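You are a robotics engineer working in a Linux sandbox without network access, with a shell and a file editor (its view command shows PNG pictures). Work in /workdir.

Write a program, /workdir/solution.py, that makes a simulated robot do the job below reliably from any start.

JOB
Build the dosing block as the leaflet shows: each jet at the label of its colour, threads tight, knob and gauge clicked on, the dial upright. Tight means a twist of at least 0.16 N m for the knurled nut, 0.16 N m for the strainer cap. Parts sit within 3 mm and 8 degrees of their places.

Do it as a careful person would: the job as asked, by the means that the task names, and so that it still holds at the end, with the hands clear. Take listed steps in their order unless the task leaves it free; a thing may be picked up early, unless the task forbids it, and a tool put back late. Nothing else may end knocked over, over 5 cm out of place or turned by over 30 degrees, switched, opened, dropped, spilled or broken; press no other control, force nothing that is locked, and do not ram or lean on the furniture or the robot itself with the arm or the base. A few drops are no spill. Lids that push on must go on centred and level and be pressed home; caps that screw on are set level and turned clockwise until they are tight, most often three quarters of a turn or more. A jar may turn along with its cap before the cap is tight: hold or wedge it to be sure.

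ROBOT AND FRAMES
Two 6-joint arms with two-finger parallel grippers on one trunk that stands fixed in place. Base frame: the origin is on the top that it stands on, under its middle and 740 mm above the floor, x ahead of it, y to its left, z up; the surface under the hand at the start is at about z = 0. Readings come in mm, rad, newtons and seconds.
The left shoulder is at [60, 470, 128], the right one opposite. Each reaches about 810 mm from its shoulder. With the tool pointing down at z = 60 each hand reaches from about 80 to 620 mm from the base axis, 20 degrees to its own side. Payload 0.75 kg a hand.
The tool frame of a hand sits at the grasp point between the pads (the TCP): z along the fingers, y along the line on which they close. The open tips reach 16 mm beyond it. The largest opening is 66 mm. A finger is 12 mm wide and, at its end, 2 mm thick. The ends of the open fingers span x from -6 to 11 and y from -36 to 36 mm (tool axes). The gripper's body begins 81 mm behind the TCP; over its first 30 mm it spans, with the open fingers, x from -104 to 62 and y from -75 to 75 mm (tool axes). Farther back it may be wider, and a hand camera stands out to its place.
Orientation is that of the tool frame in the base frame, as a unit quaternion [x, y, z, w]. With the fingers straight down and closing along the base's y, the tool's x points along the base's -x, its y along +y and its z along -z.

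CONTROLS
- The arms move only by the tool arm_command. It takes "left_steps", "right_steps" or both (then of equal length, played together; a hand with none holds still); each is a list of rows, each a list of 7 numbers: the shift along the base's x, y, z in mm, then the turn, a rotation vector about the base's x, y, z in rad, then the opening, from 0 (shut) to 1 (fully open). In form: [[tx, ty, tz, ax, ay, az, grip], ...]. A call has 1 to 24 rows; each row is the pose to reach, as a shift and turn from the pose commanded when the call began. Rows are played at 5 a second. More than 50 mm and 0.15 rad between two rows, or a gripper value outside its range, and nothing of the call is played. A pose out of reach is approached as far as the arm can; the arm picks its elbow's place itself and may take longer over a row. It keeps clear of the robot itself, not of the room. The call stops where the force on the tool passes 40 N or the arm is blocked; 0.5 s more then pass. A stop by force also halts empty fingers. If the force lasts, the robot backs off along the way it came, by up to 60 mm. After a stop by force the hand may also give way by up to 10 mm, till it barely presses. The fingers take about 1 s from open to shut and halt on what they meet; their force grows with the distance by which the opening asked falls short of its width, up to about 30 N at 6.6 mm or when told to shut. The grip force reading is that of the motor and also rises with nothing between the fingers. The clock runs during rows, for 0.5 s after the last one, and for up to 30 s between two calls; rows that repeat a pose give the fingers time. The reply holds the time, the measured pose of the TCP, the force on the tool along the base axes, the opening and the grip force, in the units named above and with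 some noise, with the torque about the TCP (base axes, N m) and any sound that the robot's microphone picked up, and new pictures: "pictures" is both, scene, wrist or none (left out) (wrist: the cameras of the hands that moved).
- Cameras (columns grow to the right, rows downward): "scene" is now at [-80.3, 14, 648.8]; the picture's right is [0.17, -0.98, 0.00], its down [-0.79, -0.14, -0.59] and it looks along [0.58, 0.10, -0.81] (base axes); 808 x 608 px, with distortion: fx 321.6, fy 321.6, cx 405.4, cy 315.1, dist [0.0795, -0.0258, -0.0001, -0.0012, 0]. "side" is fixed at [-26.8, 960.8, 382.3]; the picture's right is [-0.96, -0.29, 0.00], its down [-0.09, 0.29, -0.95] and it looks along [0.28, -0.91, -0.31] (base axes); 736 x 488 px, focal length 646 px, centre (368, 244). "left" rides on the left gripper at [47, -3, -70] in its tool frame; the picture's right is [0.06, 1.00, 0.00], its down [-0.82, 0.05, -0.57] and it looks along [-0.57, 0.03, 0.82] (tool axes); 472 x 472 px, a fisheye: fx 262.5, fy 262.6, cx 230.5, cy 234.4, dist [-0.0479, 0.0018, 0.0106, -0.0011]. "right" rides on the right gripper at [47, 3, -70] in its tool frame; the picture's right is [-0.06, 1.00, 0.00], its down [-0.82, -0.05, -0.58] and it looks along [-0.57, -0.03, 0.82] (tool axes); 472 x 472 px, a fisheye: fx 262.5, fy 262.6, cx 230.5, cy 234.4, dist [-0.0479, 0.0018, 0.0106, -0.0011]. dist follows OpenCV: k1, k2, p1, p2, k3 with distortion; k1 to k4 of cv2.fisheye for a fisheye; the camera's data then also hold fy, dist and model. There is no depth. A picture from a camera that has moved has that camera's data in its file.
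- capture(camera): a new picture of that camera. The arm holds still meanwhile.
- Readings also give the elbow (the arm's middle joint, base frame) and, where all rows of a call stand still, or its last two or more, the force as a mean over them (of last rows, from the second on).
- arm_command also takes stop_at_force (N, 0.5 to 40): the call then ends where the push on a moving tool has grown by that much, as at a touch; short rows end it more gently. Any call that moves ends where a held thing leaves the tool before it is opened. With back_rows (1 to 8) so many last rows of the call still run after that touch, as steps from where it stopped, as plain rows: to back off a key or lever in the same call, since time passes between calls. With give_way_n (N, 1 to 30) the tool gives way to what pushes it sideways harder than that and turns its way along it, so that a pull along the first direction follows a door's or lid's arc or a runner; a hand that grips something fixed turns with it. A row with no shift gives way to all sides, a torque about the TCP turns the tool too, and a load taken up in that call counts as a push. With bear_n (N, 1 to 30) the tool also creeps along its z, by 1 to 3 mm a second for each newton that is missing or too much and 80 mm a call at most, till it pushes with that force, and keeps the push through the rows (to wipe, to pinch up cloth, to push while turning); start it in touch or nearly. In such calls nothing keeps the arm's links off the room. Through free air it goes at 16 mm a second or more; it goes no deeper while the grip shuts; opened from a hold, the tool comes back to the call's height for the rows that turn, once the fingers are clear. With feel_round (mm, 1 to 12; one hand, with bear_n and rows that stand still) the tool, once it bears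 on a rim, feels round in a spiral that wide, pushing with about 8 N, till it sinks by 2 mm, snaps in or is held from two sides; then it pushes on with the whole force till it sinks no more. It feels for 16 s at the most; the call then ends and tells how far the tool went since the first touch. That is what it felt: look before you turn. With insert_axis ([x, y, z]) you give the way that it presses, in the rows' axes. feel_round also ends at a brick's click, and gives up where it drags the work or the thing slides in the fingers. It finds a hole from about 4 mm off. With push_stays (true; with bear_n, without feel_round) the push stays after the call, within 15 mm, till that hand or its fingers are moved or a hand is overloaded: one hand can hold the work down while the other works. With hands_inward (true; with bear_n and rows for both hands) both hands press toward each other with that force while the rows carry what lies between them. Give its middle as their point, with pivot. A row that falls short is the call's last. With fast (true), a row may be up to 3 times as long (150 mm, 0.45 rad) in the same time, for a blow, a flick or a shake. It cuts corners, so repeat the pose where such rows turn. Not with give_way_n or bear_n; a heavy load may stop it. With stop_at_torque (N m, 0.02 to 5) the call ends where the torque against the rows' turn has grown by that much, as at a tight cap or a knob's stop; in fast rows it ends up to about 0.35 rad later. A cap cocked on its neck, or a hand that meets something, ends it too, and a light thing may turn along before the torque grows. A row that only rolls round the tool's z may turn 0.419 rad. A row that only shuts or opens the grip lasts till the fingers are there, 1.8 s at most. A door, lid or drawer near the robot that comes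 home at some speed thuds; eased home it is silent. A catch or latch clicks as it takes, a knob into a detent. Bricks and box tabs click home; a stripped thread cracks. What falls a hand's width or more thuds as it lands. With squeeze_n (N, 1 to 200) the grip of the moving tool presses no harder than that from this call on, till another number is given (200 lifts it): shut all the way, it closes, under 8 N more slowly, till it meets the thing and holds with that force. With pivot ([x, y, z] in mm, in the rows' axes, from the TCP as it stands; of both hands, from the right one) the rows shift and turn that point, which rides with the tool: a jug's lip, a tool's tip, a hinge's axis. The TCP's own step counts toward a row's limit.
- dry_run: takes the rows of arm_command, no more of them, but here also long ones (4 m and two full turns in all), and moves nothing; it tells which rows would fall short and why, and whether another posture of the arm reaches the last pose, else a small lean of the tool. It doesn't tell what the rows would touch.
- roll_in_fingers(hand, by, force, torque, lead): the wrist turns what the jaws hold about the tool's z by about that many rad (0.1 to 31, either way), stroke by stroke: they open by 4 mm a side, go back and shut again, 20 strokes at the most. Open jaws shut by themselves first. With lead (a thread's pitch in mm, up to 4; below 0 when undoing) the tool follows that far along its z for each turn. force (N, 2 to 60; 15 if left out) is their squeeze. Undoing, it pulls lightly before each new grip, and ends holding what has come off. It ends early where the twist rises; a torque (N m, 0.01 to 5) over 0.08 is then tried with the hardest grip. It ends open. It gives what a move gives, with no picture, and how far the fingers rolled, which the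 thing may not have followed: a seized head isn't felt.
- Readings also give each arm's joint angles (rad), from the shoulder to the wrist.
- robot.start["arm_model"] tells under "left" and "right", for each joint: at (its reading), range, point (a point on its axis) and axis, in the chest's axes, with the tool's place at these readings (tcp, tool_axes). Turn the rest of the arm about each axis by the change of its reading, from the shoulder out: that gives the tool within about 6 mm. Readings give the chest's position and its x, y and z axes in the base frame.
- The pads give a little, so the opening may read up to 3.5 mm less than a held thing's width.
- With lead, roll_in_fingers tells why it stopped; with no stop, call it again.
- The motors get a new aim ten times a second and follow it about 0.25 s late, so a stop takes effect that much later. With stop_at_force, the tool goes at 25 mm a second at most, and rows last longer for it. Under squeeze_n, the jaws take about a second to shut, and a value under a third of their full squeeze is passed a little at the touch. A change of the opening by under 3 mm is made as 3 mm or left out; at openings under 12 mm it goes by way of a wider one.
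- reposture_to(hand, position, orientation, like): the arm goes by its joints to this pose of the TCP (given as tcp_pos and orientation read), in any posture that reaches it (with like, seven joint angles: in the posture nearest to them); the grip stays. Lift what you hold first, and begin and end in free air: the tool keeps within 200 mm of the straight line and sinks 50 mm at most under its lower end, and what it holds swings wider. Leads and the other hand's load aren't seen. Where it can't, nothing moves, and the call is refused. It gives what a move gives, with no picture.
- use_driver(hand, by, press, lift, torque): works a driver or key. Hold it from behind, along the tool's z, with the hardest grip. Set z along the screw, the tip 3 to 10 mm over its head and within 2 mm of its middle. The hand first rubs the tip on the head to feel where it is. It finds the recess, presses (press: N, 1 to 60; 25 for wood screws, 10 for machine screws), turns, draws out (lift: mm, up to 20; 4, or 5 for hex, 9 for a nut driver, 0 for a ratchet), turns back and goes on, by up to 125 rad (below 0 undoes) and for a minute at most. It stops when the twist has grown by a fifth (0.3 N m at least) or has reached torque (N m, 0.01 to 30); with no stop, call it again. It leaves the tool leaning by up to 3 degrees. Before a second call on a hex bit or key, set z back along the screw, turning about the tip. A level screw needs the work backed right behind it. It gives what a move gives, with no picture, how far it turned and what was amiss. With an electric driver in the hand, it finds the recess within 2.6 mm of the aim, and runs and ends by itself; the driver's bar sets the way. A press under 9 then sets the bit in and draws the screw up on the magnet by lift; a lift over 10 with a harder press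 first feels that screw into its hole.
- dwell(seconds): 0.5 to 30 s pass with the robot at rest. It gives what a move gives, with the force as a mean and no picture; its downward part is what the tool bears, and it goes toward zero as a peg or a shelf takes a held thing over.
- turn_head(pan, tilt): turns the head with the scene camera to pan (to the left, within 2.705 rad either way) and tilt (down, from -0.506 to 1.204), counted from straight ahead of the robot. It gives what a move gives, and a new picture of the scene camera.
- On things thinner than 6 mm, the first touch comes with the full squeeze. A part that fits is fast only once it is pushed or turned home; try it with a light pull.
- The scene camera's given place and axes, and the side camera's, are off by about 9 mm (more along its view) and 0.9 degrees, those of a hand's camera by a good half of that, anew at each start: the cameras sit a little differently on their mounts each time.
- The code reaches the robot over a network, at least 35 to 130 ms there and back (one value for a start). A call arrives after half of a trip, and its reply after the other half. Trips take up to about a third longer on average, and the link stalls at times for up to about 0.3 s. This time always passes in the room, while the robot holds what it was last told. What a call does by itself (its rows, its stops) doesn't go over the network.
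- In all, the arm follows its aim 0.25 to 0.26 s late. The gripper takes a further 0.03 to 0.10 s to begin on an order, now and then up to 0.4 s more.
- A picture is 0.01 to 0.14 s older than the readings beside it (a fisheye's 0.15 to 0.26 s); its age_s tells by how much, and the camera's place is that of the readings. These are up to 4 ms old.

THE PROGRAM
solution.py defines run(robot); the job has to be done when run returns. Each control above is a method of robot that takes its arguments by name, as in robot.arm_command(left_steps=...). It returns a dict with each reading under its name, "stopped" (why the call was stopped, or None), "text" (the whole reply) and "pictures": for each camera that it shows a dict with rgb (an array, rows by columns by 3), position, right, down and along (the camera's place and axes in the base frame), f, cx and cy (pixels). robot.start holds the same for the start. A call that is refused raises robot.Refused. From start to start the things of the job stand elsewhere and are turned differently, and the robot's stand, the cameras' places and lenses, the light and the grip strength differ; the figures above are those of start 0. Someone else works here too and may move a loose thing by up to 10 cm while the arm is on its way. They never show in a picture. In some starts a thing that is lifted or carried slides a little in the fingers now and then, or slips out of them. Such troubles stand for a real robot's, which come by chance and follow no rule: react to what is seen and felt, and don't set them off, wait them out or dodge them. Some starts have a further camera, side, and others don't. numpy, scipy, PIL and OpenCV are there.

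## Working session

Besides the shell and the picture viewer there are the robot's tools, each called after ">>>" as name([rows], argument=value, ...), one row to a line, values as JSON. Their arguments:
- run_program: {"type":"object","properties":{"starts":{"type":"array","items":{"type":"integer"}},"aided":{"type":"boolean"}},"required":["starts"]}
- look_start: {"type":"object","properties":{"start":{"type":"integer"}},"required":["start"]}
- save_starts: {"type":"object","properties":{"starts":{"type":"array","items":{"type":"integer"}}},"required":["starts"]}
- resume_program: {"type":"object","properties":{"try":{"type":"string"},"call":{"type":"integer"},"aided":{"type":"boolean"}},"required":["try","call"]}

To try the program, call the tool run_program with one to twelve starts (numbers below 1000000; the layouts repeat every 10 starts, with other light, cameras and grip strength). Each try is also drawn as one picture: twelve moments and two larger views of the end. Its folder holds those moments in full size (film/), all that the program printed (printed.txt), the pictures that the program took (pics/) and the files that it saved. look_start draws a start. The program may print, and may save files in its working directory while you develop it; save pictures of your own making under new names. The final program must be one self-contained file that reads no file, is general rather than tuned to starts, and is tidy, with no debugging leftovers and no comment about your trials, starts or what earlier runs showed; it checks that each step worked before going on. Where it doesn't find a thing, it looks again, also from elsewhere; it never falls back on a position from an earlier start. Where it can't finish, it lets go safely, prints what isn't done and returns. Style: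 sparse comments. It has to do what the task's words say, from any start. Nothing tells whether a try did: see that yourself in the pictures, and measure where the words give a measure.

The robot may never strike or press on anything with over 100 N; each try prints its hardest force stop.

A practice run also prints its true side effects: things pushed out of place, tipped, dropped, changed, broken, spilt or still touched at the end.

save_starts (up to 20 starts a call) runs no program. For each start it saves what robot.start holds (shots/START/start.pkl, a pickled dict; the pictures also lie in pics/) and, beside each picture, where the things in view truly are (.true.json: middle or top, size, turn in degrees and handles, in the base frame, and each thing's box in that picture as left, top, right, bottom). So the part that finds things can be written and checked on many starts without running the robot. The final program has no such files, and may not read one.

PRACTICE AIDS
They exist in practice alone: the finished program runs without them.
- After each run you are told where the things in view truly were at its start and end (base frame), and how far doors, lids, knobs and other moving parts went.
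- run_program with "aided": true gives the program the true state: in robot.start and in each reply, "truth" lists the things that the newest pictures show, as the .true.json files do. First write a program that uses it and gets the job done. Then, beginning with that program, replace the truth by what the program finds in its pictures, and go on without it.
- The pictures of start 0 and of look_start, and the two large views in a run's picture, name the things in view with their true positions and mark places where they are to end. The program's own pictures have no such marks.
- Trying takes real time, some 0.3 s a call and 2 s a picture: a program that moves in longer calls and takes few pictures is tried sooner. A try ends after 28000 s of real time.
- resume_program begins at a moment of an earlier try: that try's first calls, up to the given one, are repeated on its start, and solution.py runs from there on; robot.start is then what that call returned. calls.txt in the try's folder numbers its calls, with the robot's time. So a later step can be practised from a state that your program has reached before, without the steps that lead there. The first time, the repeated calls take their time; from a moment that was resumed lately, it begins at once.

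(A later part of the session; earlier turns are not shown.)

```bash
cd /workdir/dev; cat p2_arm.py
```

```text
# ---------------------------------------------------------------- arms

JOINTS = [0, 1, 3, 4, 5, 6]
FULL_GAP, TIP = 66.0, 16.0
TIP_FRONT, TIP_BACK = 7.9, -1.65
PAD = (TIP_FRONT + TIP_BACK) / 2
CRUISE = 180.0
BENT, TAUT, STRAIGHT = 0.65, 0.45, 0.3  # least angles of the elbow: in free moves, in fine work, and ever


def finger_edges(gap):
    parts = []
    for side in (1, -1):
        front, back = (np.array([x, side * gap / 2, TIP]) for x in (TIP_FRONT, TIP_BACK))
        parts += [line(front, back, -side * EY, 5, LIGHTER),
                  line(back, back + [-12.2, side * 3.2, -36], -side * EY, 14, LIGHTER),
                  line(front + [0, side * 3.1, 0], front + [5.1, side * 10.8, -22], EX + EZ, 14, LIGHTER)]
    return Edges.join(parts)


def finger_hull(gap, side, rises):
    """Points round a finger's cross-sections, at these distances from its tip."""
    return np.array([[x, side * (gap / 2 + y), TIP - h] for h in rises
                     for x in np.linspace(TIP_FRONT + 0.3 * h, TIP_BACK - 0.38 * h, 4) for y in (0, 3 + 0.4 * h)])


def unhindered(reply):
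    if reply["stopped"]:
        raise Trouble(reply["stopped"].split(";")[0])


class Chain:
    """The joints of one arm."""

    def __init__(self, start, side):
        model = start["arm_model"][side]
        chest = Pose(start["chest position"], np.array(start["chest axes"]).T)
        self.at, self.range = np.array(model["at"])[JOINTS], np.array(model["range"])[JOINTS]
        self.range[3] = self.range[3].clip(-1.7, 1.7)  # the wrist is never flipped
        self.points = chest(np.array(model["point"])[JOINTS])
        self.axes = unit(np.array(model["axis"])[JOINTS] @ chest.R.T)
        self.tool = chest * Pose(model["tcp"], Rotation.from_matrix(np.array(model["tool_axes"]).T).as_matrix())
        self.shoulder = self.points[0]

    def forward(self, joints):
        """The tool's pose and its change with each joint."""
        link, axes, points = Pose(), [], []
        for axis, point, turn in zip(self.axes, self.points, joints - self.at):
            axes.append(link.R @ axis)
            points.append(link(point))
            R = rot(axis * turn)
            link = link * Pose(point - R @ point, R)
        pose = link * self.tool
        return pose, np.r_[np.cross(axes, pose.p - points).T, np.transpose(axes)]

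    def inverse(self, target):
        """The joint angles for a pose, or None where it is out of reach."""
        joints = self.at.copy()
        joints[0] += self.axes[0, 2] * wrap(bearing(target.p - self.shoulder) - bearing(self.tool.p - self.shoulder))
        pose, slope = self.forward(joints)
        joints[5] += bearing(pose.R.T @ target.R[:, 0]) * np.sign(slope[3:, 5] @ pose.axis)
        for _ in range(16):
            pose, slope = self.forward(joints)
            step = np.linalg.lstsq(slope, target.minus(pose), rcond=None)[0]
            joints += step * min(1, 0.4 / max(abs(step).max(), 1e-9))
            if abs(step).max() < 1e-5:
                joints[5] = wrap(joints[5])
                inside = (joints > self.range[:, 0] + 0.08) & (joints < self.range[:, 1] - 0.08)
                return joints if inside.all() and joints[2] > STRAIGHT else None
        return None


class Arm:
    """An arm with its hand and camera. Poses are true ones, as far as it is calibrated."""

    def __init__(self, robot, side):
        self.robot, self.side = robot, side
        self.chain = Chain(robot.start, side)
        self.errors = np.zeros(11)
        self.gain, self.sounds = np.ones(3), ""
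        self.note(robot.start)
        self.grip, self.drag, self.slant = min(self.gap, FULL_GAP), 4.0, np.zeros(3)
        self.mount = self.nominal = None

    def note(self, reply):
        self.reply = reply
        self.joints = np.array(reply[self.side + "_joint angles"])[JOINTS]
        self.read = Pose(reply[self.side + "_tcp_pos"], Rotation.from_quat(reply[self.side + "_orientation"]).as_matrix())
        self.gap = reply[self.side + "_opening"]
        self.force = np.array(reply[self.side + "_ft_force"])
        self.twist = -float(self.read.axis @ reply[self.side + "_wrist_torque"])
        self.sounds += reply.get("heard", "")
        return reply

    @property
    def snapped(self):
        """Whether something was heard to snap in, and not to pop out again."""
        return self.sounds.rfind("snap") > self.sounds.rfind("pop")

    @property
    def stretched(self):
        """Whether the elbow is so straight that further moves would only make the arm sink."""
        return self.joints[2] < STRAIGHT - 0.08

    def correction(self, joints, errors):
        """From the read pose to the true one, by the joints' offsets, their sag and the base's shift."""
        pose, slope = self.chain.forward(joints)
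        bent = joints + errors[:6]
        bent[1:3] += errors[6:8] * slope[2, 1:3] / 400
        return Pose(errors[8:]) * self.chain.forward(bent)[0] * pose.inv()

    @property
    def pose(self):
        return self.correction(self.joints, self.errors) * self.read

    def solve(self, target, elbow=BENT):
        """The joint readings at which the tool is at the target, or None if elbow or wrist would be too straight."""
        joints = self.joints
        for _ in range(2):
            joints = self.chain.inverse(self.correction(joints, self.errors).inv() * target)
            if joints is None:
                return None
        return joints if min(joints[2], 2 * joints[4]) > elbow else None

    def leaned(self, target, most=0.7, elbow=BENT):
        """The pose with the least outward lean that makes it reachable, or None."""
        across = heading(bearing(target.p - self.chain.shoulder) - np.pi / 2)
        for lean in np.arange(0, most + 0.01, 0.03):
            pose = Pose(target.p, rot(across * lean) @ target.R)
            if self.solve(pose, elbow) is not None:
                return pose
        return None

    def play(self, steps, grip=None, **options):
        """Plays shifts and turns, each counted from the present command."""
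        self.grip = self.grip if grip is None else float(np.clip(grip, 0, FULL_GAP))
        rows = [[*map(float, step), self.grip / FULL_GAP] for step in steps]
        return self.note(self.robot.arm_command(**{self.side + "_steps": rows}, **options))

    def shift(self, step, stride=30.0, **options):
        count = int(max(1, np.ceil(norm(step[:3]) / stride), np.ceil(norm(step[3:]) / 0.12)))
        for rows in np.array_split(np.arange(count), -(-count // 20)):
            reply = self.play([step * (i + 1) / count for i in range(len(rows))], **options)
            if reply["stopped"]:
                break
        return reply

    def error(self, target):
        """The shift and turn that the readings have to make for the tool to be at the target."""
        return (self.read * self.pose.inv() * target).minus(self.read)

    def move(self, target, stride=30.0, elbow=BENT):
        """Goes straight to the target, and leans the tool as far as the elbow needs it."""
        unhindered(self.shift(self.error(self.leaned(target, elbow=elbow) or target), stride))

    def rise(self, height):
        for _ in range(3):
            if self.pose.p[2] < height - 12:
                self.move(self.pose.up(height - self.pose.p[2]))

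    def path(self, target, count):
        """The poses on the way there by the joints, which keeps them within their ranges."""
        end = self.solve(target, TAUT)
        if end is None:
            raise Trouble(f"the {self.side} arm cannot reach there")
        return [self.chain.forward(joints)[0] for joints in np.linspace(self.joints, end, count + 1)]

    def sweep(self, target):
        path, last = self.path(target, 8), self.read
        steps = np.array([a.minus(b) for a, b in zip(path, path[1:])])
        path = self.path(target, int(8 * np.linalg.norm(steps.reshape(8, 2, 3) / [[36], [0.125]], axis=2).max()) + 1)
        for first in range(1, len(path), 20):
            rows = path[first:first + 20]
            unhindered(self.play([pose.minus(last) for pose in rows]))
            last = rows[-1]

    def reaches(self, target, gap):
        """Whether the tool can come down to the target without meeting the robot itself."""
        above = self.leaned(target.up(max(40, self.pose.p[2] - target.p[2]))) or target
        steps = [pose.minus(self.read) for pose in self.path(above, 4)[1:]] + [self.error(target.up(-2))]
        rows = [[*map(float, step), min(1.0, gap / FULL_GAP)] for step in steps]
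        return "fall short" not in self.robot.dry_run(**{self.side + "_steps": rows})["text"]

    def travel(self, target, height=CRUISE):
        self.rise(height)
        self.sweep(self.leaned(target.up(max(0, height - target.p[2]))) or target)
        if target.p[2] < height:
            self.move(target)

    def park(self):
        rest = Pose(self.chain.shoulder * [1, 1, 0] + [260, 0, 230], DOWN)
        if norm(rest.p - self.pose.p) > 60:
            self.travel(rest, 220)

    def lower(self, target, point, push=6.0, stride=14.0):
        """Lowers the tool in shortening steps and steers the given point of it by the readings.
        Tells whether it touched something before it got there."""
        for count in range(60):
            level = self.leaned(target.up(self.pose.p[2] - target.p[2]), 0.2, TAUT) or target
            error = np.r_[target(point) - self.pose(point), level.minus(self.pose)[3:]]
            say("  lower", error * [1, 1, 1, 57.3, 57.3, 57.3], self.force, self.drag)  #D
            if error[2] > -0.7 or "out of reach" in self.reply["text"] and count > 8:
                break
            step = error * [0.7, 0.7, 0, 0.4, 0.4, 0.4]
            step[:3] -= np.cross(step[3:], self.pose.R @ point)
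            step[2] = -np.clip(-0.55 * error[2], 1.2 if norm(error[:2]) < 0.8 else 0.6, stride)
            if self.play([step])["stopped"] or self.force[2] > self.drag + push:
                return True
        return False

    def approach(self, target, point):
        """Comes down through free air, and notes the drag of the joints on the way."""
        forces = []
        while self.pose.p[2] > target.p[2] + 5 and len(forces) < 12:
            error = target.minus(self.pose)
            self.move(self.pose.plus(error * [0.9, 0.9, 0.65, 0.7, 0.7, 0.7]), 14, TAUT)
            forces.append(self.force[2])
            if self.force[2] > 17:
                return True
        self.drag = float(np.clip(max(forces[-2:], default=self.drag), 1, 5))
        return self.lower(target, point)

    def relax(self):
        """Takes the push off what the tool bears on."""
        for _ in range(20):
            if self.force[2] < self.drag + 2:
                break
            self.play([[0, 0, np.clip((self.force[2] - self.drag) / 5, 0.8, 3), 0, 0, 0]])

    def bear(self, push):
        """Sets the tool to push down with about this force."""
        for _ in range(5):
            if self.force[2] > push - 1.5:
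                break
            self.play([[0, 0, -np.clip((push - self.force[2]) / 3, 0.8, 2.5), 0, 0, 0]])

    def roll(self, angle, step=np.zeros(6), rate=0.14, **options):
        """Turns the tool clockwise about its commanded axis, which slants from the read one."""
        axis = unit(self.read.axis + self.slant)
        shares = np.linspace(0, 1, int(abs(angle) / rate) + 2)[1:]
        return self.play([np.r_[step[:3] * t, rotvec(rot(step[3:] * t) @ rot(axis * angle * t))] for t in shares], **options)

    def unwind(self, joint, place):
        """Rolls the free tool till its last joint reads so, keeps it in that place, and learns the slant."""
        for _ in range(8):
            angle = float(np.clip(self.joints[5] - joint, -1.4, 1.4))
            step = np.r_[0.7 * (place.p - self.pose.p), 0.6 * rotvec(swing(self.pose.axis, place.axis))]
            say("  unwind", angle, step * [1, 1, 1, 57.3, 57.3, 57.3], self.slant * 57.3)  #D
            if abs(angle) < 0.2 and norm(step[:3] * [1, 1, 0.5]) < 0.8 and norm(step[3:]) < 0.008:
                break
            before = self.read.axis
            unhindered(self.roll(angle * (abs(angle) > 0.2), step))
            if abs(angle) > 0.8:
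                drift = self.read.axis - rot(step[3:]) @ before
                self.slant = self.slant + 0.5 * np.linalg.lstsq(rot(before * angle) - np.eye(3), drift, rcond=1e-3)[0]

    def set_gap(self, gap):
        self.play(np.zeros((3, 6)), gap)

    def open(self):
        if self.grip < FULL_GAP:
            self.set_gap(FULL_GAP)

    def look(self):
        picture = self.play(np.zeros((2, 6)), pictures="wrist")["pictures"][self.side]
        view = View(picture, self.gain)
        if self.nominal is None:
            self.mount = self.nominal = self.read.inv() * view.pose
        self.read.R = view.pose.R @ self.nominal.R.T
        in_hand = view.at(self.mount)
        view.free[int(view.middle[1] + 0.45 * view.focal[1]):] = 0
        for side in (1, -1):
            corners = in_hand.project(finger_hull(self.gap - 1.5, side, np.arange(-1, 70, 5)))
            cv2.fillConvexPoly(view.free, cv2.convexHull(corners.round().astype(np.int32)), 0)
        return view.at(self.pose * self.mount)


# ---------------------------------------------------------------- calibration

ARM_SPREAD = [0.02, 0.02, 0.03, 0.03, 0.05, 0.05, 0.006, 0.006, 1, 1, 1]
MOUNT_SPREAD = [5, 5, 5, 0.012, 0.012, 0.012]


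def weights(info, floor):
    return np.linalg.cholesky(np.linalg.inv(np.linalg.pinv(info) + np.diag(floor) ** 2)).T


class Calibration:
    """Fits an arm's errors and its camera's mount to pictures of the block and of the fingers."""

    def __init__(self, arm, block, known):
        self.arm, self.block, self.home = arm, block, block.pose
        block_spread = [0.5, 0.5, 0.2, 1e-3, 1e-3, 2e-3] if known else [50, 50, 0.2, 1e-3, 1e-3, 0.2]
        self.spread = np.r_[ARM_SPREAD, MOUNT_SPREAD, block_spread]
        self.shots, self.views, self.fingers = [], [], None

    def add(self, view):
        arm = self.arm
        score, seen = find_block(view, self.block.pose.p, 60, colours=self.block.colours)
        say("calibration picture", score)  #D
        if score > 0.5:
            match = align(view, seen.outline(view), seen.pose.p, (5, 5, 5, 0.05, 0.05, 0.05), (2, 1.5, 1.5))
            self.shots.append((arm.joints, arm.read, view.pose.inv() * match.motion * seen.pose,
                               weights(match.info, [0.3] * 3 + [0.002] * 3)))
            self.views.append(view)
            self.fit()

    def add_fingers(self):
        view = self.views[0].at(self.arm.mount)
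        view.rgb = np.max([v.rgb for v in self.views], 0)
        view.free = np.ones_like(view.free)
        match = align(view, finger_edges(self.arm.gap), np.zeros(3), (4, 4, 4, 0.01, 0.01, 0.01), (14, 10, 7, 4, 3, 2, 2))
        say("fingers", match.score, match.motion.minus(Pose()) * [1, 1, 1, 57.3, 57.3, 57.3])  #D
        if match.score > 0.7:
            self.fingers = match.motion.inv() * self.arm.mount, weights(match.info, [0.5] * 3 + [0.004] * 3)
            self.fit()

    def unpack(self, x):
        x = x * self.spread
        return x[:11], self.arm.nominal.plus(x[11:17]), self.home.plus(x[17:])

    def misfit(self, x):
        errors, mount, block = self.unpack(x)
        rows = [weight @ (self.arm.correction(joints, errors) * read * mount * seen).minus(block)
                for joints, read, seen, weight in self.shots]
        if self.fingers:
            seen, weight = self.fingers
            rows.append(weight @ (mount * seen.inv()).minus(Pose()))
        return np.concatenate([x, *rows])

    def fit(self):
        result = least_squares(self.misfit, np.zeros(len(self.spread)), loss="soft_l1", f_scale=3)
        self.arm.errors, self.arm.mount, self.block.pose = self.unpack(result.x)
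        self.error = float(np.sqrt(np.mean(result.fun[len(self.spread):] ** 2)))
        say("fit", self.error, self.arm.errors[:8] * 1000, self.arm.errors[8:], (result.x * self.spread)[11:] * ([1, 1, 1, 57.3, 57.3, 57.3] * 2))  #D


def calibrate(arm, block, known):
    """Looks at the block from several sides. Unless it is known, the block's pose is fitted too."""
    if not known:
        block.pose = Pose(block.pose.p * [1, 1, 0], rot(bearing(block.pose.R[:, 0]) * EZ))
    calibration = Calibration(arm, block, known)
    arm.open()
    arm.errors = np.zeros(11)
    for roll, out, aside, distance in ((0, 0, 0, 170), (1.2, 0.3, 0, 150), (2.4, 0, 0.25, 130), (0.6, 0.1, -0.3, 110),
                                       (-0.6, 0.35, 0.2, 110), (-2.4, 0.15, 0, 130), (-1.3, 0, -0.2, 150), (0, 0, 0, 100)):
        middle = block.pose(DECK * EZ)
        azimuth = bearing(middle - arm.chain.shoulder)
        for lean in np.arange(out, 1.0, 0.08):
            R = rot(azimuth * EZ) @ rot([aside, -lean, 0]) @ rot(roll * EZ) @ DOWN
            pose = Pose(middle - R[:, 2] * distance / R[2, 2] ** 2, R)
            if arm.solve(pose) is not None:
                arm.travel(pose, 140 if calibration.shots else CRUISE)
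                calibration.add(arm.look())
                break
        if len(calibration.shots) == 1:
            arm.gain = arm.gain * block.white_balance(calibration.views[0].at(arm.pose * arm.mount))
    if len(calibration.shots) < 5:
        raise Trouble(f"the {arm.side} hand's camera does not find the block")
    calibration.add_fingers()
    if calibration.error > 1.6:
        raise Trouble(f"the {arm.side} hand's pictures of the block do not agree")
```

```bash
cd /workdir/dev; cat p3_parts.py
```

```text
# ---------------------------------------------------------------- parts

@dataclass(frozen=True)
class Kind:
    """A round part, from its foot up."""
    name: str
    layers: tuple      # radius, bottom, top
    rings: tuple       # further visible circles: radius, height
    hue: tuple         # ranges for the colour of its upper face
    saturation: tuple
    value: tuple       # relative to the surroundings
    face: int          # the layer that has this face
    held: int          # the layer that is gripped
    tips: float        # height of the fingertips when gripping
    bore: float = 0.0  # radius of the opening in its foot
    leans: tuple = (1.57,)  # tilts at which it can lie
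    side: object = None     # the piece whose colour tells it when it has fallen
    bevel: float = None     # height of an edge that hardly shows
    give: float = 1.1       # by how much the opening reads less than its width

    @property
    def height(self):
        return max([top for _, _, top in self.layers] + [z for _, z in self.rings])

    @property
    def radius(self):
        return max(radius for radius, _, _ in self.layers)

    @property
    def width(self):
        return 2 * self.layers[self.held][0]

    @property
    def slack(self):
        """A tilt from which it safely rocks back onto its foot."""
        return 0.4 * np.arctan(2 * self.layers[0][0] / self.height)

    def likeness(self, rgb, level):
        hsv = cv2.cvtColor(rgb.clip(0, 235).reshape(-1, 1, 3), cv2.COLOR_RGB2HSV).reshape(rgb.shape)
        hue, saturation, value = (hsv[..., 0] + 60) % 360 - 60, hsv[..., 1], rgb.max(-1)
        margins = [np.minimum(x - low, high - x) / soft for x, (low, high), soft in
                   ((hue, self.hue, 5), (saturation, self.saturation, 0.08), (value / level, self.value, 0.12))]
        return np.clip(np.min(margins, 0) + 0.5, 0, 1)


ANY, VIVID, PALE, BRIGHT = (-99, 999), (0.3, 9), (-9, 0.2), (1.0, 99)
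BRASS = (30, 52)
VALVE = Kind("check valve", ((9.5, 0, 13.7), (12.45, 13.7, 26)), ((6.35, 26),), ANY, PALE, BRIGHT, 1, 1, 16.5,
             leans=(1.4, 1.57))
JETS = {colour: Kind(colour + " jet", ((5.5, 0, 6.5), (8.75, 6.5, 17)), ((1.0, 17),), hue, VIVID, ANY, 1, 1, 9.0)
        for colour, hue in (("red", (-30, 12)), ("green", (95, 160)), ("blue", (198, 245)))}
TAIL = Kind("hose tail", ((12.75, 0, 13), (5.25, 13, 43)), ((3.45, 43),), BRASS, (0.4, 9), ANY, 0, 1, 17.0,
            bore=9.2, leans=(1.57, 1.86), give=0.0)
NUT = Kind("knurled nut", ((19.3, 0, 38),), ((6.9, 38),), ANY, (-9, 0.45), (-9, 1.0), 0, 0, 14.0, bore=15.5)
STRAINER = Kind("mesh strainer", ((9.85, 0, 40),), ((9.85, 8.5), (9.85, 36.4)), ANY, PALE, BRIGHT, 0, 0, 22.0,
                side=Kind("band", ((9.85, 0, 8.5),), (), ANY, PALE, (0.85, 99), 0, 0, 0.0))
CAP = Kind("strainer cap", ((18.9, 0, 40.8),), ((16.0, 44),), (160, 195), VIVID, ANY, 0, 0, 17.0, bore=15.6)
KNOB = Kind("flow knob", ((16.9, 0, 18.6),), ((15.1, 21),), (44, 68), (0.4, 9), ANY, 0, 0, 7.0, bore=4.3)
GAUGE = Kind("gauge", ((4.45, 0, 11.2), (8.95, 11.2, 17), (21.95, 18.8, 37.2)), ((20.9, 17), (20.05, 38), (1.3, 38)),
             ANY, PALE, BRIGHT, 2, 2, 21.0, leans=(1.57, 0.8), bevel=18.8, give=-0.7,
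             side=Kind("stem", ((6.0, 0, 17),), (), BRASS, (0.4, 9), ANY, 0, 0, 0.0))
PROPPED = (0.5, 1.1, 2.05, 2.65)  # further tilts, of a thing that leans on something
KINDS = [VALVE, *JETS.values(), TAIL, NUT, STRAINER, CAP, KNOB, GAUGE]


class Thing:
    def __init__(self, kind, pose, score=0.0):
        self.kind, self.pose, self.score = kind, pose, score

    @property
    def middle(self):
        return self.pose(self.kind.height / 2 * EZ)

    @property
    def lowest(self):
        rise = self.pose.axis[2]
        return self.pose.p[2] + min(z * rise - radius * np.sqrt(max(0, 1 - rise ** 2))
                                    for radius, *ends in self.kind.layers for z in ends)

    @property
    def merit(self):
        return self.score - 0.06 * (self.pose.tilt > 0.2) - 0.05 * (self.pose.tilt > 2.9)

    def shows_dial(self, view):
        return self.kind is GAUGE and unit(view.pose.p - self.middle) @ self.pose.axis > 0.4

    def outline(self, view, others=()):
        eye, parts = self.pose.inv()(view.pose.p), []
        for radius, bottom, top in self.kind.layers:
            parts += [circle(z * EZ, radius, count=int(12 + 1.6 * radius)) for z in (bottom, top) if z != self.kind.bevel]
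            for side in (1, -1) if norm(eye[:2]) > radius else ():
                out = heading(bearing(eye) + side * np.arccos(radius / norm(eye[:2])))
                parts.append(line(radius * out + bottom * EZ, radius * out + top * EZ, out, int(1 + (top - bottom) / 2.5)))
        parts += [circle(z * EZ, radius, count=int(8 + radius)) for radius, z in self.kind.rings]
        if self.kind.bore:
            parts.append(circle(np.zeros(3), self.kind.bore, LIGHTER, int(8 + 2 * self.kind.bore)))
        edges = Edges.join(parts).moved(self.pose)
        covered = hidden(edges.points, view.pose.p, self.pose, self.kind.layers, -0.25)
        if eye[2] < self.kind.height:
            covered |= self.pose.inv()(edges.points)[:, 2] > max(self.kind.height, self.kind.layers[-1][2] + 0.2) - 0.1
        for other in others:
            if other is not self:
                covered |= hidden(edges.points, view.pose.p, other.pose, other.kind.layers, 0.5)
        edges = edges.only(~covered)
        cells = np.round(view.project(edges.points) / (1.5 * view.scale(self.middle))) @ [1, 1j]
        return edges.only(np.unique(cells, return_index=True)[1])

    def fit(self, view, spread, reaches, others=(), enough=0.45):
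        """Moves the thing to where the picture shows it. The reaches are in mm."""
        if self.shows_dial(view):
            self.pose, self.score = match_dial(view, self.pose, spread, round(2 * reaches[0]))
            return
        sharp = view.scale(self.middle)
        match = align(view, self.outline(view, others), self.middle, spread, [max(1.5, mm * sharp) for mm in reaches])
        score = match.score * min(1, match.seen / enough)
        self.pose, self.score = match.motion * self.pose, score ** 0.7 if self.kind is GAUGE else score

    def snap(self, view, reach):
        """Shifts the thing level to where its outline matches best."""
        points, along = self.outline(view).data[:, :2].transpose(1, 0, 2)
        uv = view.project(points)
        phase = -np.exp(2j * np.angle((view.project(points + 0.1 * along) - uv) @ [1, 1j]))
        shifts = grid(np.zeros(3), reach, 1.25).reshape(-1, 3)
        moved = uv + (view.project(self.middle + shifts) - view.project(self.middle))[:, None]
        scores = sample(view.slopes, moved).reshape(len(shifts), -1) @ np.c_[phase.real, phase.imag].ravel() / len(uv)
        self.pose, self.score = Pose(self.pose.p + shifts[scores.argmax()], self.pose.R), scores.max()

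    def turn_over(self):
        self.pose = self.pose * Pose(self.kind.height * EZ, DOWN)

    def band_at_foot(self, view):
        """For a strainer: 1 if its wide band shows at its foot, -1 if at its head, 0 if the picture cannot tell."""
        eye = self.pose.inv()(view.pose.p) - self.kind.height / 2 * EZ
        if view.scale(self.middle) * norm(unit(eye)[:2]) < 0.6:
            return 0
        side = self.kind.radius * np.array([heading(bearing(eye) + turn) for turn in np.linspace(-0.6, 0.6, 9)])
        foot, low, high, head = (view.colours(self.pose(side + z * EZ)).min(1).mean() for z in (6, 12, 28, 33.5))
        return int(0.8 * foot * high > low * head) - int(0.8 * low * head > foot * high)

    def right_way_round(self, view):
        """Whether the end that faces the camera is dark where it is open, and only there.
        A strainer tells by its bands. From above its ends look alike, so a standing one counts as upright."""
        kind, eye = self.kind, self.pose.inv()(view.pose.p)
        end = (eye[2] > 0) * kind.height * EZ

        def light(radius):
            return np.median(view.colours(self.pose(circle(end, radius).points)).sum(1))

        if kind is STRAINER:
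            return self.pose.tilt < 0.2 or self.pose.tilt < 2.9 and self.band_at_foot(view) > 0
        if kind in (VALVE, *JETS.values()) and abs(unit(eye)[2]) > 0.6 and view.scale(self.middle) > 1.4:
            darkest = view.colours(self.pose(grid(end, 1.5, 0.5))).sum(-1).min()
            return (darkest < 0.88 * light(kind.rings[0][0] + 2.3)) == (eye[2] > 0)
        if kind not in (NUT, CAP, KNOB) or -0.3 * norm(eye) < eye[2] < kind.height + 0.3 * norm(eye):
            return True
        dark = 0.7 * light((kind.bore + kind.radius) / 2)
        if eye[2] < 0:
            return light(0.7 * kind.bore) < dark
        return light(0.7 * kind.bore) > dark and (kind is not NUT or light(3) < dark)

    def refine(self, view, others):
        if self.pose.tilt < 0.2:
            self.fit(view, (2, 2, 3, 0.03, 0.03, 1e-4), (1.5, 1, 0.7), others)
        else:
            self.fit(view, (2, 2, 2, 0.05, 0.05, 0.05), (1.5, 1, 0.7), others)
            ray = self.middle - view.pose.p
            self.pose = Pose(self.pose.p + ray * max(0, -self.lowest) / ray[2], self.pose.R)

    def colour_share(self, view):
        """How much of its upper face, or of its side if it lies, has its kind's colour."""
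        face_up = self.pose.tilt < 0.2 or self.shows_dial(view)
        kind = self.kind if face_up else self.kind.side or self.kind
        radius, bottom, top = kind.layers[kind.face]
        if face_up or abs(self.pose.axis[2]) > 0.9 and kind is self.kind:
            points = self.pose(circle((top if self.pose.axis[2] > 0 else bottom) * EZ, 0.78 * radius).points)
        else:
            toward = unit(view.pose.p - self.middle + 100 * EZ)
            toward = unit(toward - self.pose.axis * (toward @ self.pose.axis))
            points = np.array([self.pose(z * EZ) + radius * rot(self.pose.axis * turn) @ toward
                               for z in np.linspace(bottom + 1.5, top - 1.5, 6) for turn in (-0.5, 0, 0.5)])
        rgb = view.colours(points[view.sees(points)]) if view.sees(points).sum() > 8 else np.zeros((1, 3), np.float32)
        glare = 0.4 * (kind.hue is BRASS) * (rgb[:, :2].min(1) > view.level)
        return float(np.maximum(kind.likeness(rgb, view.level), glare).mean())


def patches(view, kind, points):
    """How much a round or distinct patch of the kind's colour and size shows at each point of a grid."""
    step, radius = norm(points[0, 1] - points[0, 0]), kind.layers[kind.face][0]
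    seen, rgb = view.sees(points).astype(np.float32), view.colours(points)
    offsets = grid(np.zeros(3), step * np.ceil((radius + 7) / step), step) @ [1, 1j, 0]

    def mean(values, inner, outer, weight=1.0):
        ring = ((abs(offsets) >= inner) & (abs(offsets) <= outer)).astype(np.float32)
        return cv2.filter2D(values * seen, -1, ring * weight) / np.maximum(cv2.filter2D(seen, -1, ring), 0.7 * ring.sum())

    like = kind.likeness(rgb, view.level)
    slope, phase = edge_directions(rgb, 0.003), np.exp(2j * np.angle(offsets))
    roundness = sum(mean(part(slope), radius - 1.2, radius + 1.2, part(phase)) for part in (np.real, np.imag))
    return mean(like, 0.5 * radius, radius) * (roundness + 0.5) - 0.5 * mean(like, radius + 1.5, radius + 7)


def tilted(tilts):
    return [rot(heading(spin) * tilt) for spin in SPINS for tilt in tilts]


def settle(view, trials):
    """The likeliest of these roughly placed things, fitted to the picture."""
    for thing in trials:
        thing.snap(view, 1.25 * round(4 + 0.4 * thing.kind.radius))
    trials = sorted(trials, key=lambda trial: -trial.score)[:8]
    for thing in trials:
        level = abs(thing.pose.axis[2]) > 0.99
        thing.fit(view, (2, 2, 2, 1e-4, 1e-4, 1e-4) if level else (2, 2, 2, 0.05, 0.05, 0.15), (3, 2))
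        if thing.score > 0.2:
            thing.fit(view, (2, 2, 4, 0.03, 0.03, 1e-4) if level else (2, 2, 3, 0.08, 0.08, 0.1), (2, 1.5, 1, 0.7),
                      enough=0.6 if thing.pose.tilt < 0.2 else 0.85)
    return trials


def detect(view, kind, centre, half, floor, allowed, fallen=False):
    """The things of this kind that the picture shows round the centre, where it is allowed."""
    def places(piece, height):
        points = grid(np.r_[centre[:2], floor + height], half + 2 * kind.radius, 1.5)
        merit = patches(view, piece, points)
        peaks = (merit == cv2.dilate(merit, np.ones((11, 11)))) & (merit > 0.2)
        ranked = points[peaks][np.argsort(-merit[peaks])]
        return [(piece, p) for p in ranked if apart(p, centre) < half and allowed(p)][:6 + 3 * fallen]

    def guess(piece, place, R):
        thing, ray = Thing(kind, Pose(R=R)), place - view.pose.p
        patch = thing.pose(np.mean(piece.layers[piece.face][1:]) * EZ)
        thing.pose.p = place + (patch[2] - thing.lowest + floor - place[2]) * ray / ray[2] - patch
        return thing

    def likely(candidates, turns, least):
        return [thing for piece, place in candidates for thing in settle(view, [guess(piece, place, R) for R in turns])
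                if thing.score > least and -7 - 0.015 * view.pose.p[2] * fallen < thing.lowest - floor < 12
                and thing.colour_share(view) > 0.42 and thing.right_way_round(view)]

    least = 0.5 if kind.saturation is VIVID else 0.58
    candidates = places(kind, kind.layers[kind.face][2])
    found = likely(candidates, [np.eye(3)], least)
    if fallen and not any(thing.score > 0.75 and thing.pose.tilt < 0.12 for thing in found):
        if kind.side:
            candidates = [*filter(None, itertools.chain(*itertools.zip_longest(candidates, places(kind.side, kind.radius))))]
        candidates = [(piece, place) for piece, place in candidates if apart(place, view.pose.p) < 0.9 * view.pose.p[2]]
        meshed = kind is STRAINER and view.pose.p[2] < 200  # from close by, the mesh's lines spoil the outline
        found += likely(candidates, [DOWN], least + 0.05)
        found += likely(candidates, tilted(kind.leans), least + (-0.08 if meshed else 0.05))
        found = found or likely(candidates[:4], tilted(PROPPED), least + 0.12)
    return found


def standard(values):
    return unit(values - values.mean())


DIAL = np.linalg.norm(grid(np.zeros(3), 20, 0.5), axis=-1) < 19


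@functools.cache
def dial_print(blur, degrees):
    """The ink on the gauge's dial, at two pixels to a millimetre."""
    def at(radius, mark):
        return np.round(200 + 10 * radius * heading(np.radians(222 - 22 * mark))[:2] * [1, -1]).astype(int)

    ink = np.zeros((401, 401), np.uint8)
    for mark in range(13):
        cv2.line(ink, at(16.1, mark), at(18.5, mark), 255, 6)
    for text, middle in [(str(bar), at(11.6, 2 * bar)) for bar in range(7)] + [("bar", np.array([200, 306]))]:
        size = np.array(cv2.getTextSize(text, cv2.FONT_HERSHEY_SIMPLEX, 2, 1)[0])
        cv2.putText(ink, text, middle - size * [1, -1] // 2, cv2.FONT_HERSHEY_SIMPLEX, 2, 255, 8)
    cv2.line(ink, at(0, 0), at(14, 0), 255, 10)
    cv2.circle(ink, at(0, 0), 16, 255, -1)
    ink = cv2.warpAffine(ink, cv2.getRotationMatrix2D((200, 200), degrees, 1), ink.shape)
    ink = np.sqrt(cv2.GaussianBlur(ink.astype(np.float32), (0, 0), 10 * blur)[::-5, ::5] + 20)
    ink[DIAL], ink[~DIAL] = standard(ink[DIAL]), 0
    return ink


def match_dial(view, pose, spread, reach):
    """The gauge's pose by the print on its dial, with y toward the dial's top, and how well that matches."""
    top = GAUGE.height * EZ
    blur = round(float(np.hypot(0.45, 1.1 / view.scale(pose(top)))) * 4) / 4

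    def marks(pose, half=20):
        light = np.log(view.colours(pose(grid(top, half, 0.5)))[..., 1] + 20)
        dark = cv2.morphologyEx(light, cv2.MORPH_BLACKHAT, cv2.getStructuringElement(cv2.MORPH_ELLIPSE, (11, 11)))
        return np.sqrt(cv2.GaussianBlur(dark, (0, 0), 0.7) + 0.02)

    patch, options = marks(pose, 20 + reach), []
    for degrees in range(0, 360, 6):
        _, score, _, corner = cv2.minMaxLoc(cv2.matchTemplate(patch, dial_print(blur, degrees), cv2.TM_CCORR))
        options.append((-score, Pose([*(np.array(corner) / 2 - reach), 0], rot(np.radians(degrees) * EZ))))
    start, scale = pose * cheapest(options)[1], np.r_[spread[:5], 0.1]

    def moved(x):
        return about(start(top), np.r_[(x * scale)[:5], 0]) * start * Pose(R=rot(x[5] * scale[5] * EZ))

    def misfit(x):
        return standard(marks(moved(x))[DIAL]) - dial_print(blur, 0)[DIAL]

    x, steps = np.zeros(6), np.diag(np.minimum([0.15, 0.15, 0.5, 0.02, 0.02, 0.01] / scale, 1))
    if norm(misfit(x)) > 1.1:
        return pose, 0.0
    for _ in range(6):
        slope = np.array([(misfit(x + step) - misfit(x - step)) / (2 * step.sum()) for step in steps]).T
        x = np.linalg.solve(slope.T @ slope + 0.002 * np.eye(6), slope.T @ (slope @ x - misfit(x)))
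    return moved(x), 1 - norm(misfit(x)) ** 2 / 2
```

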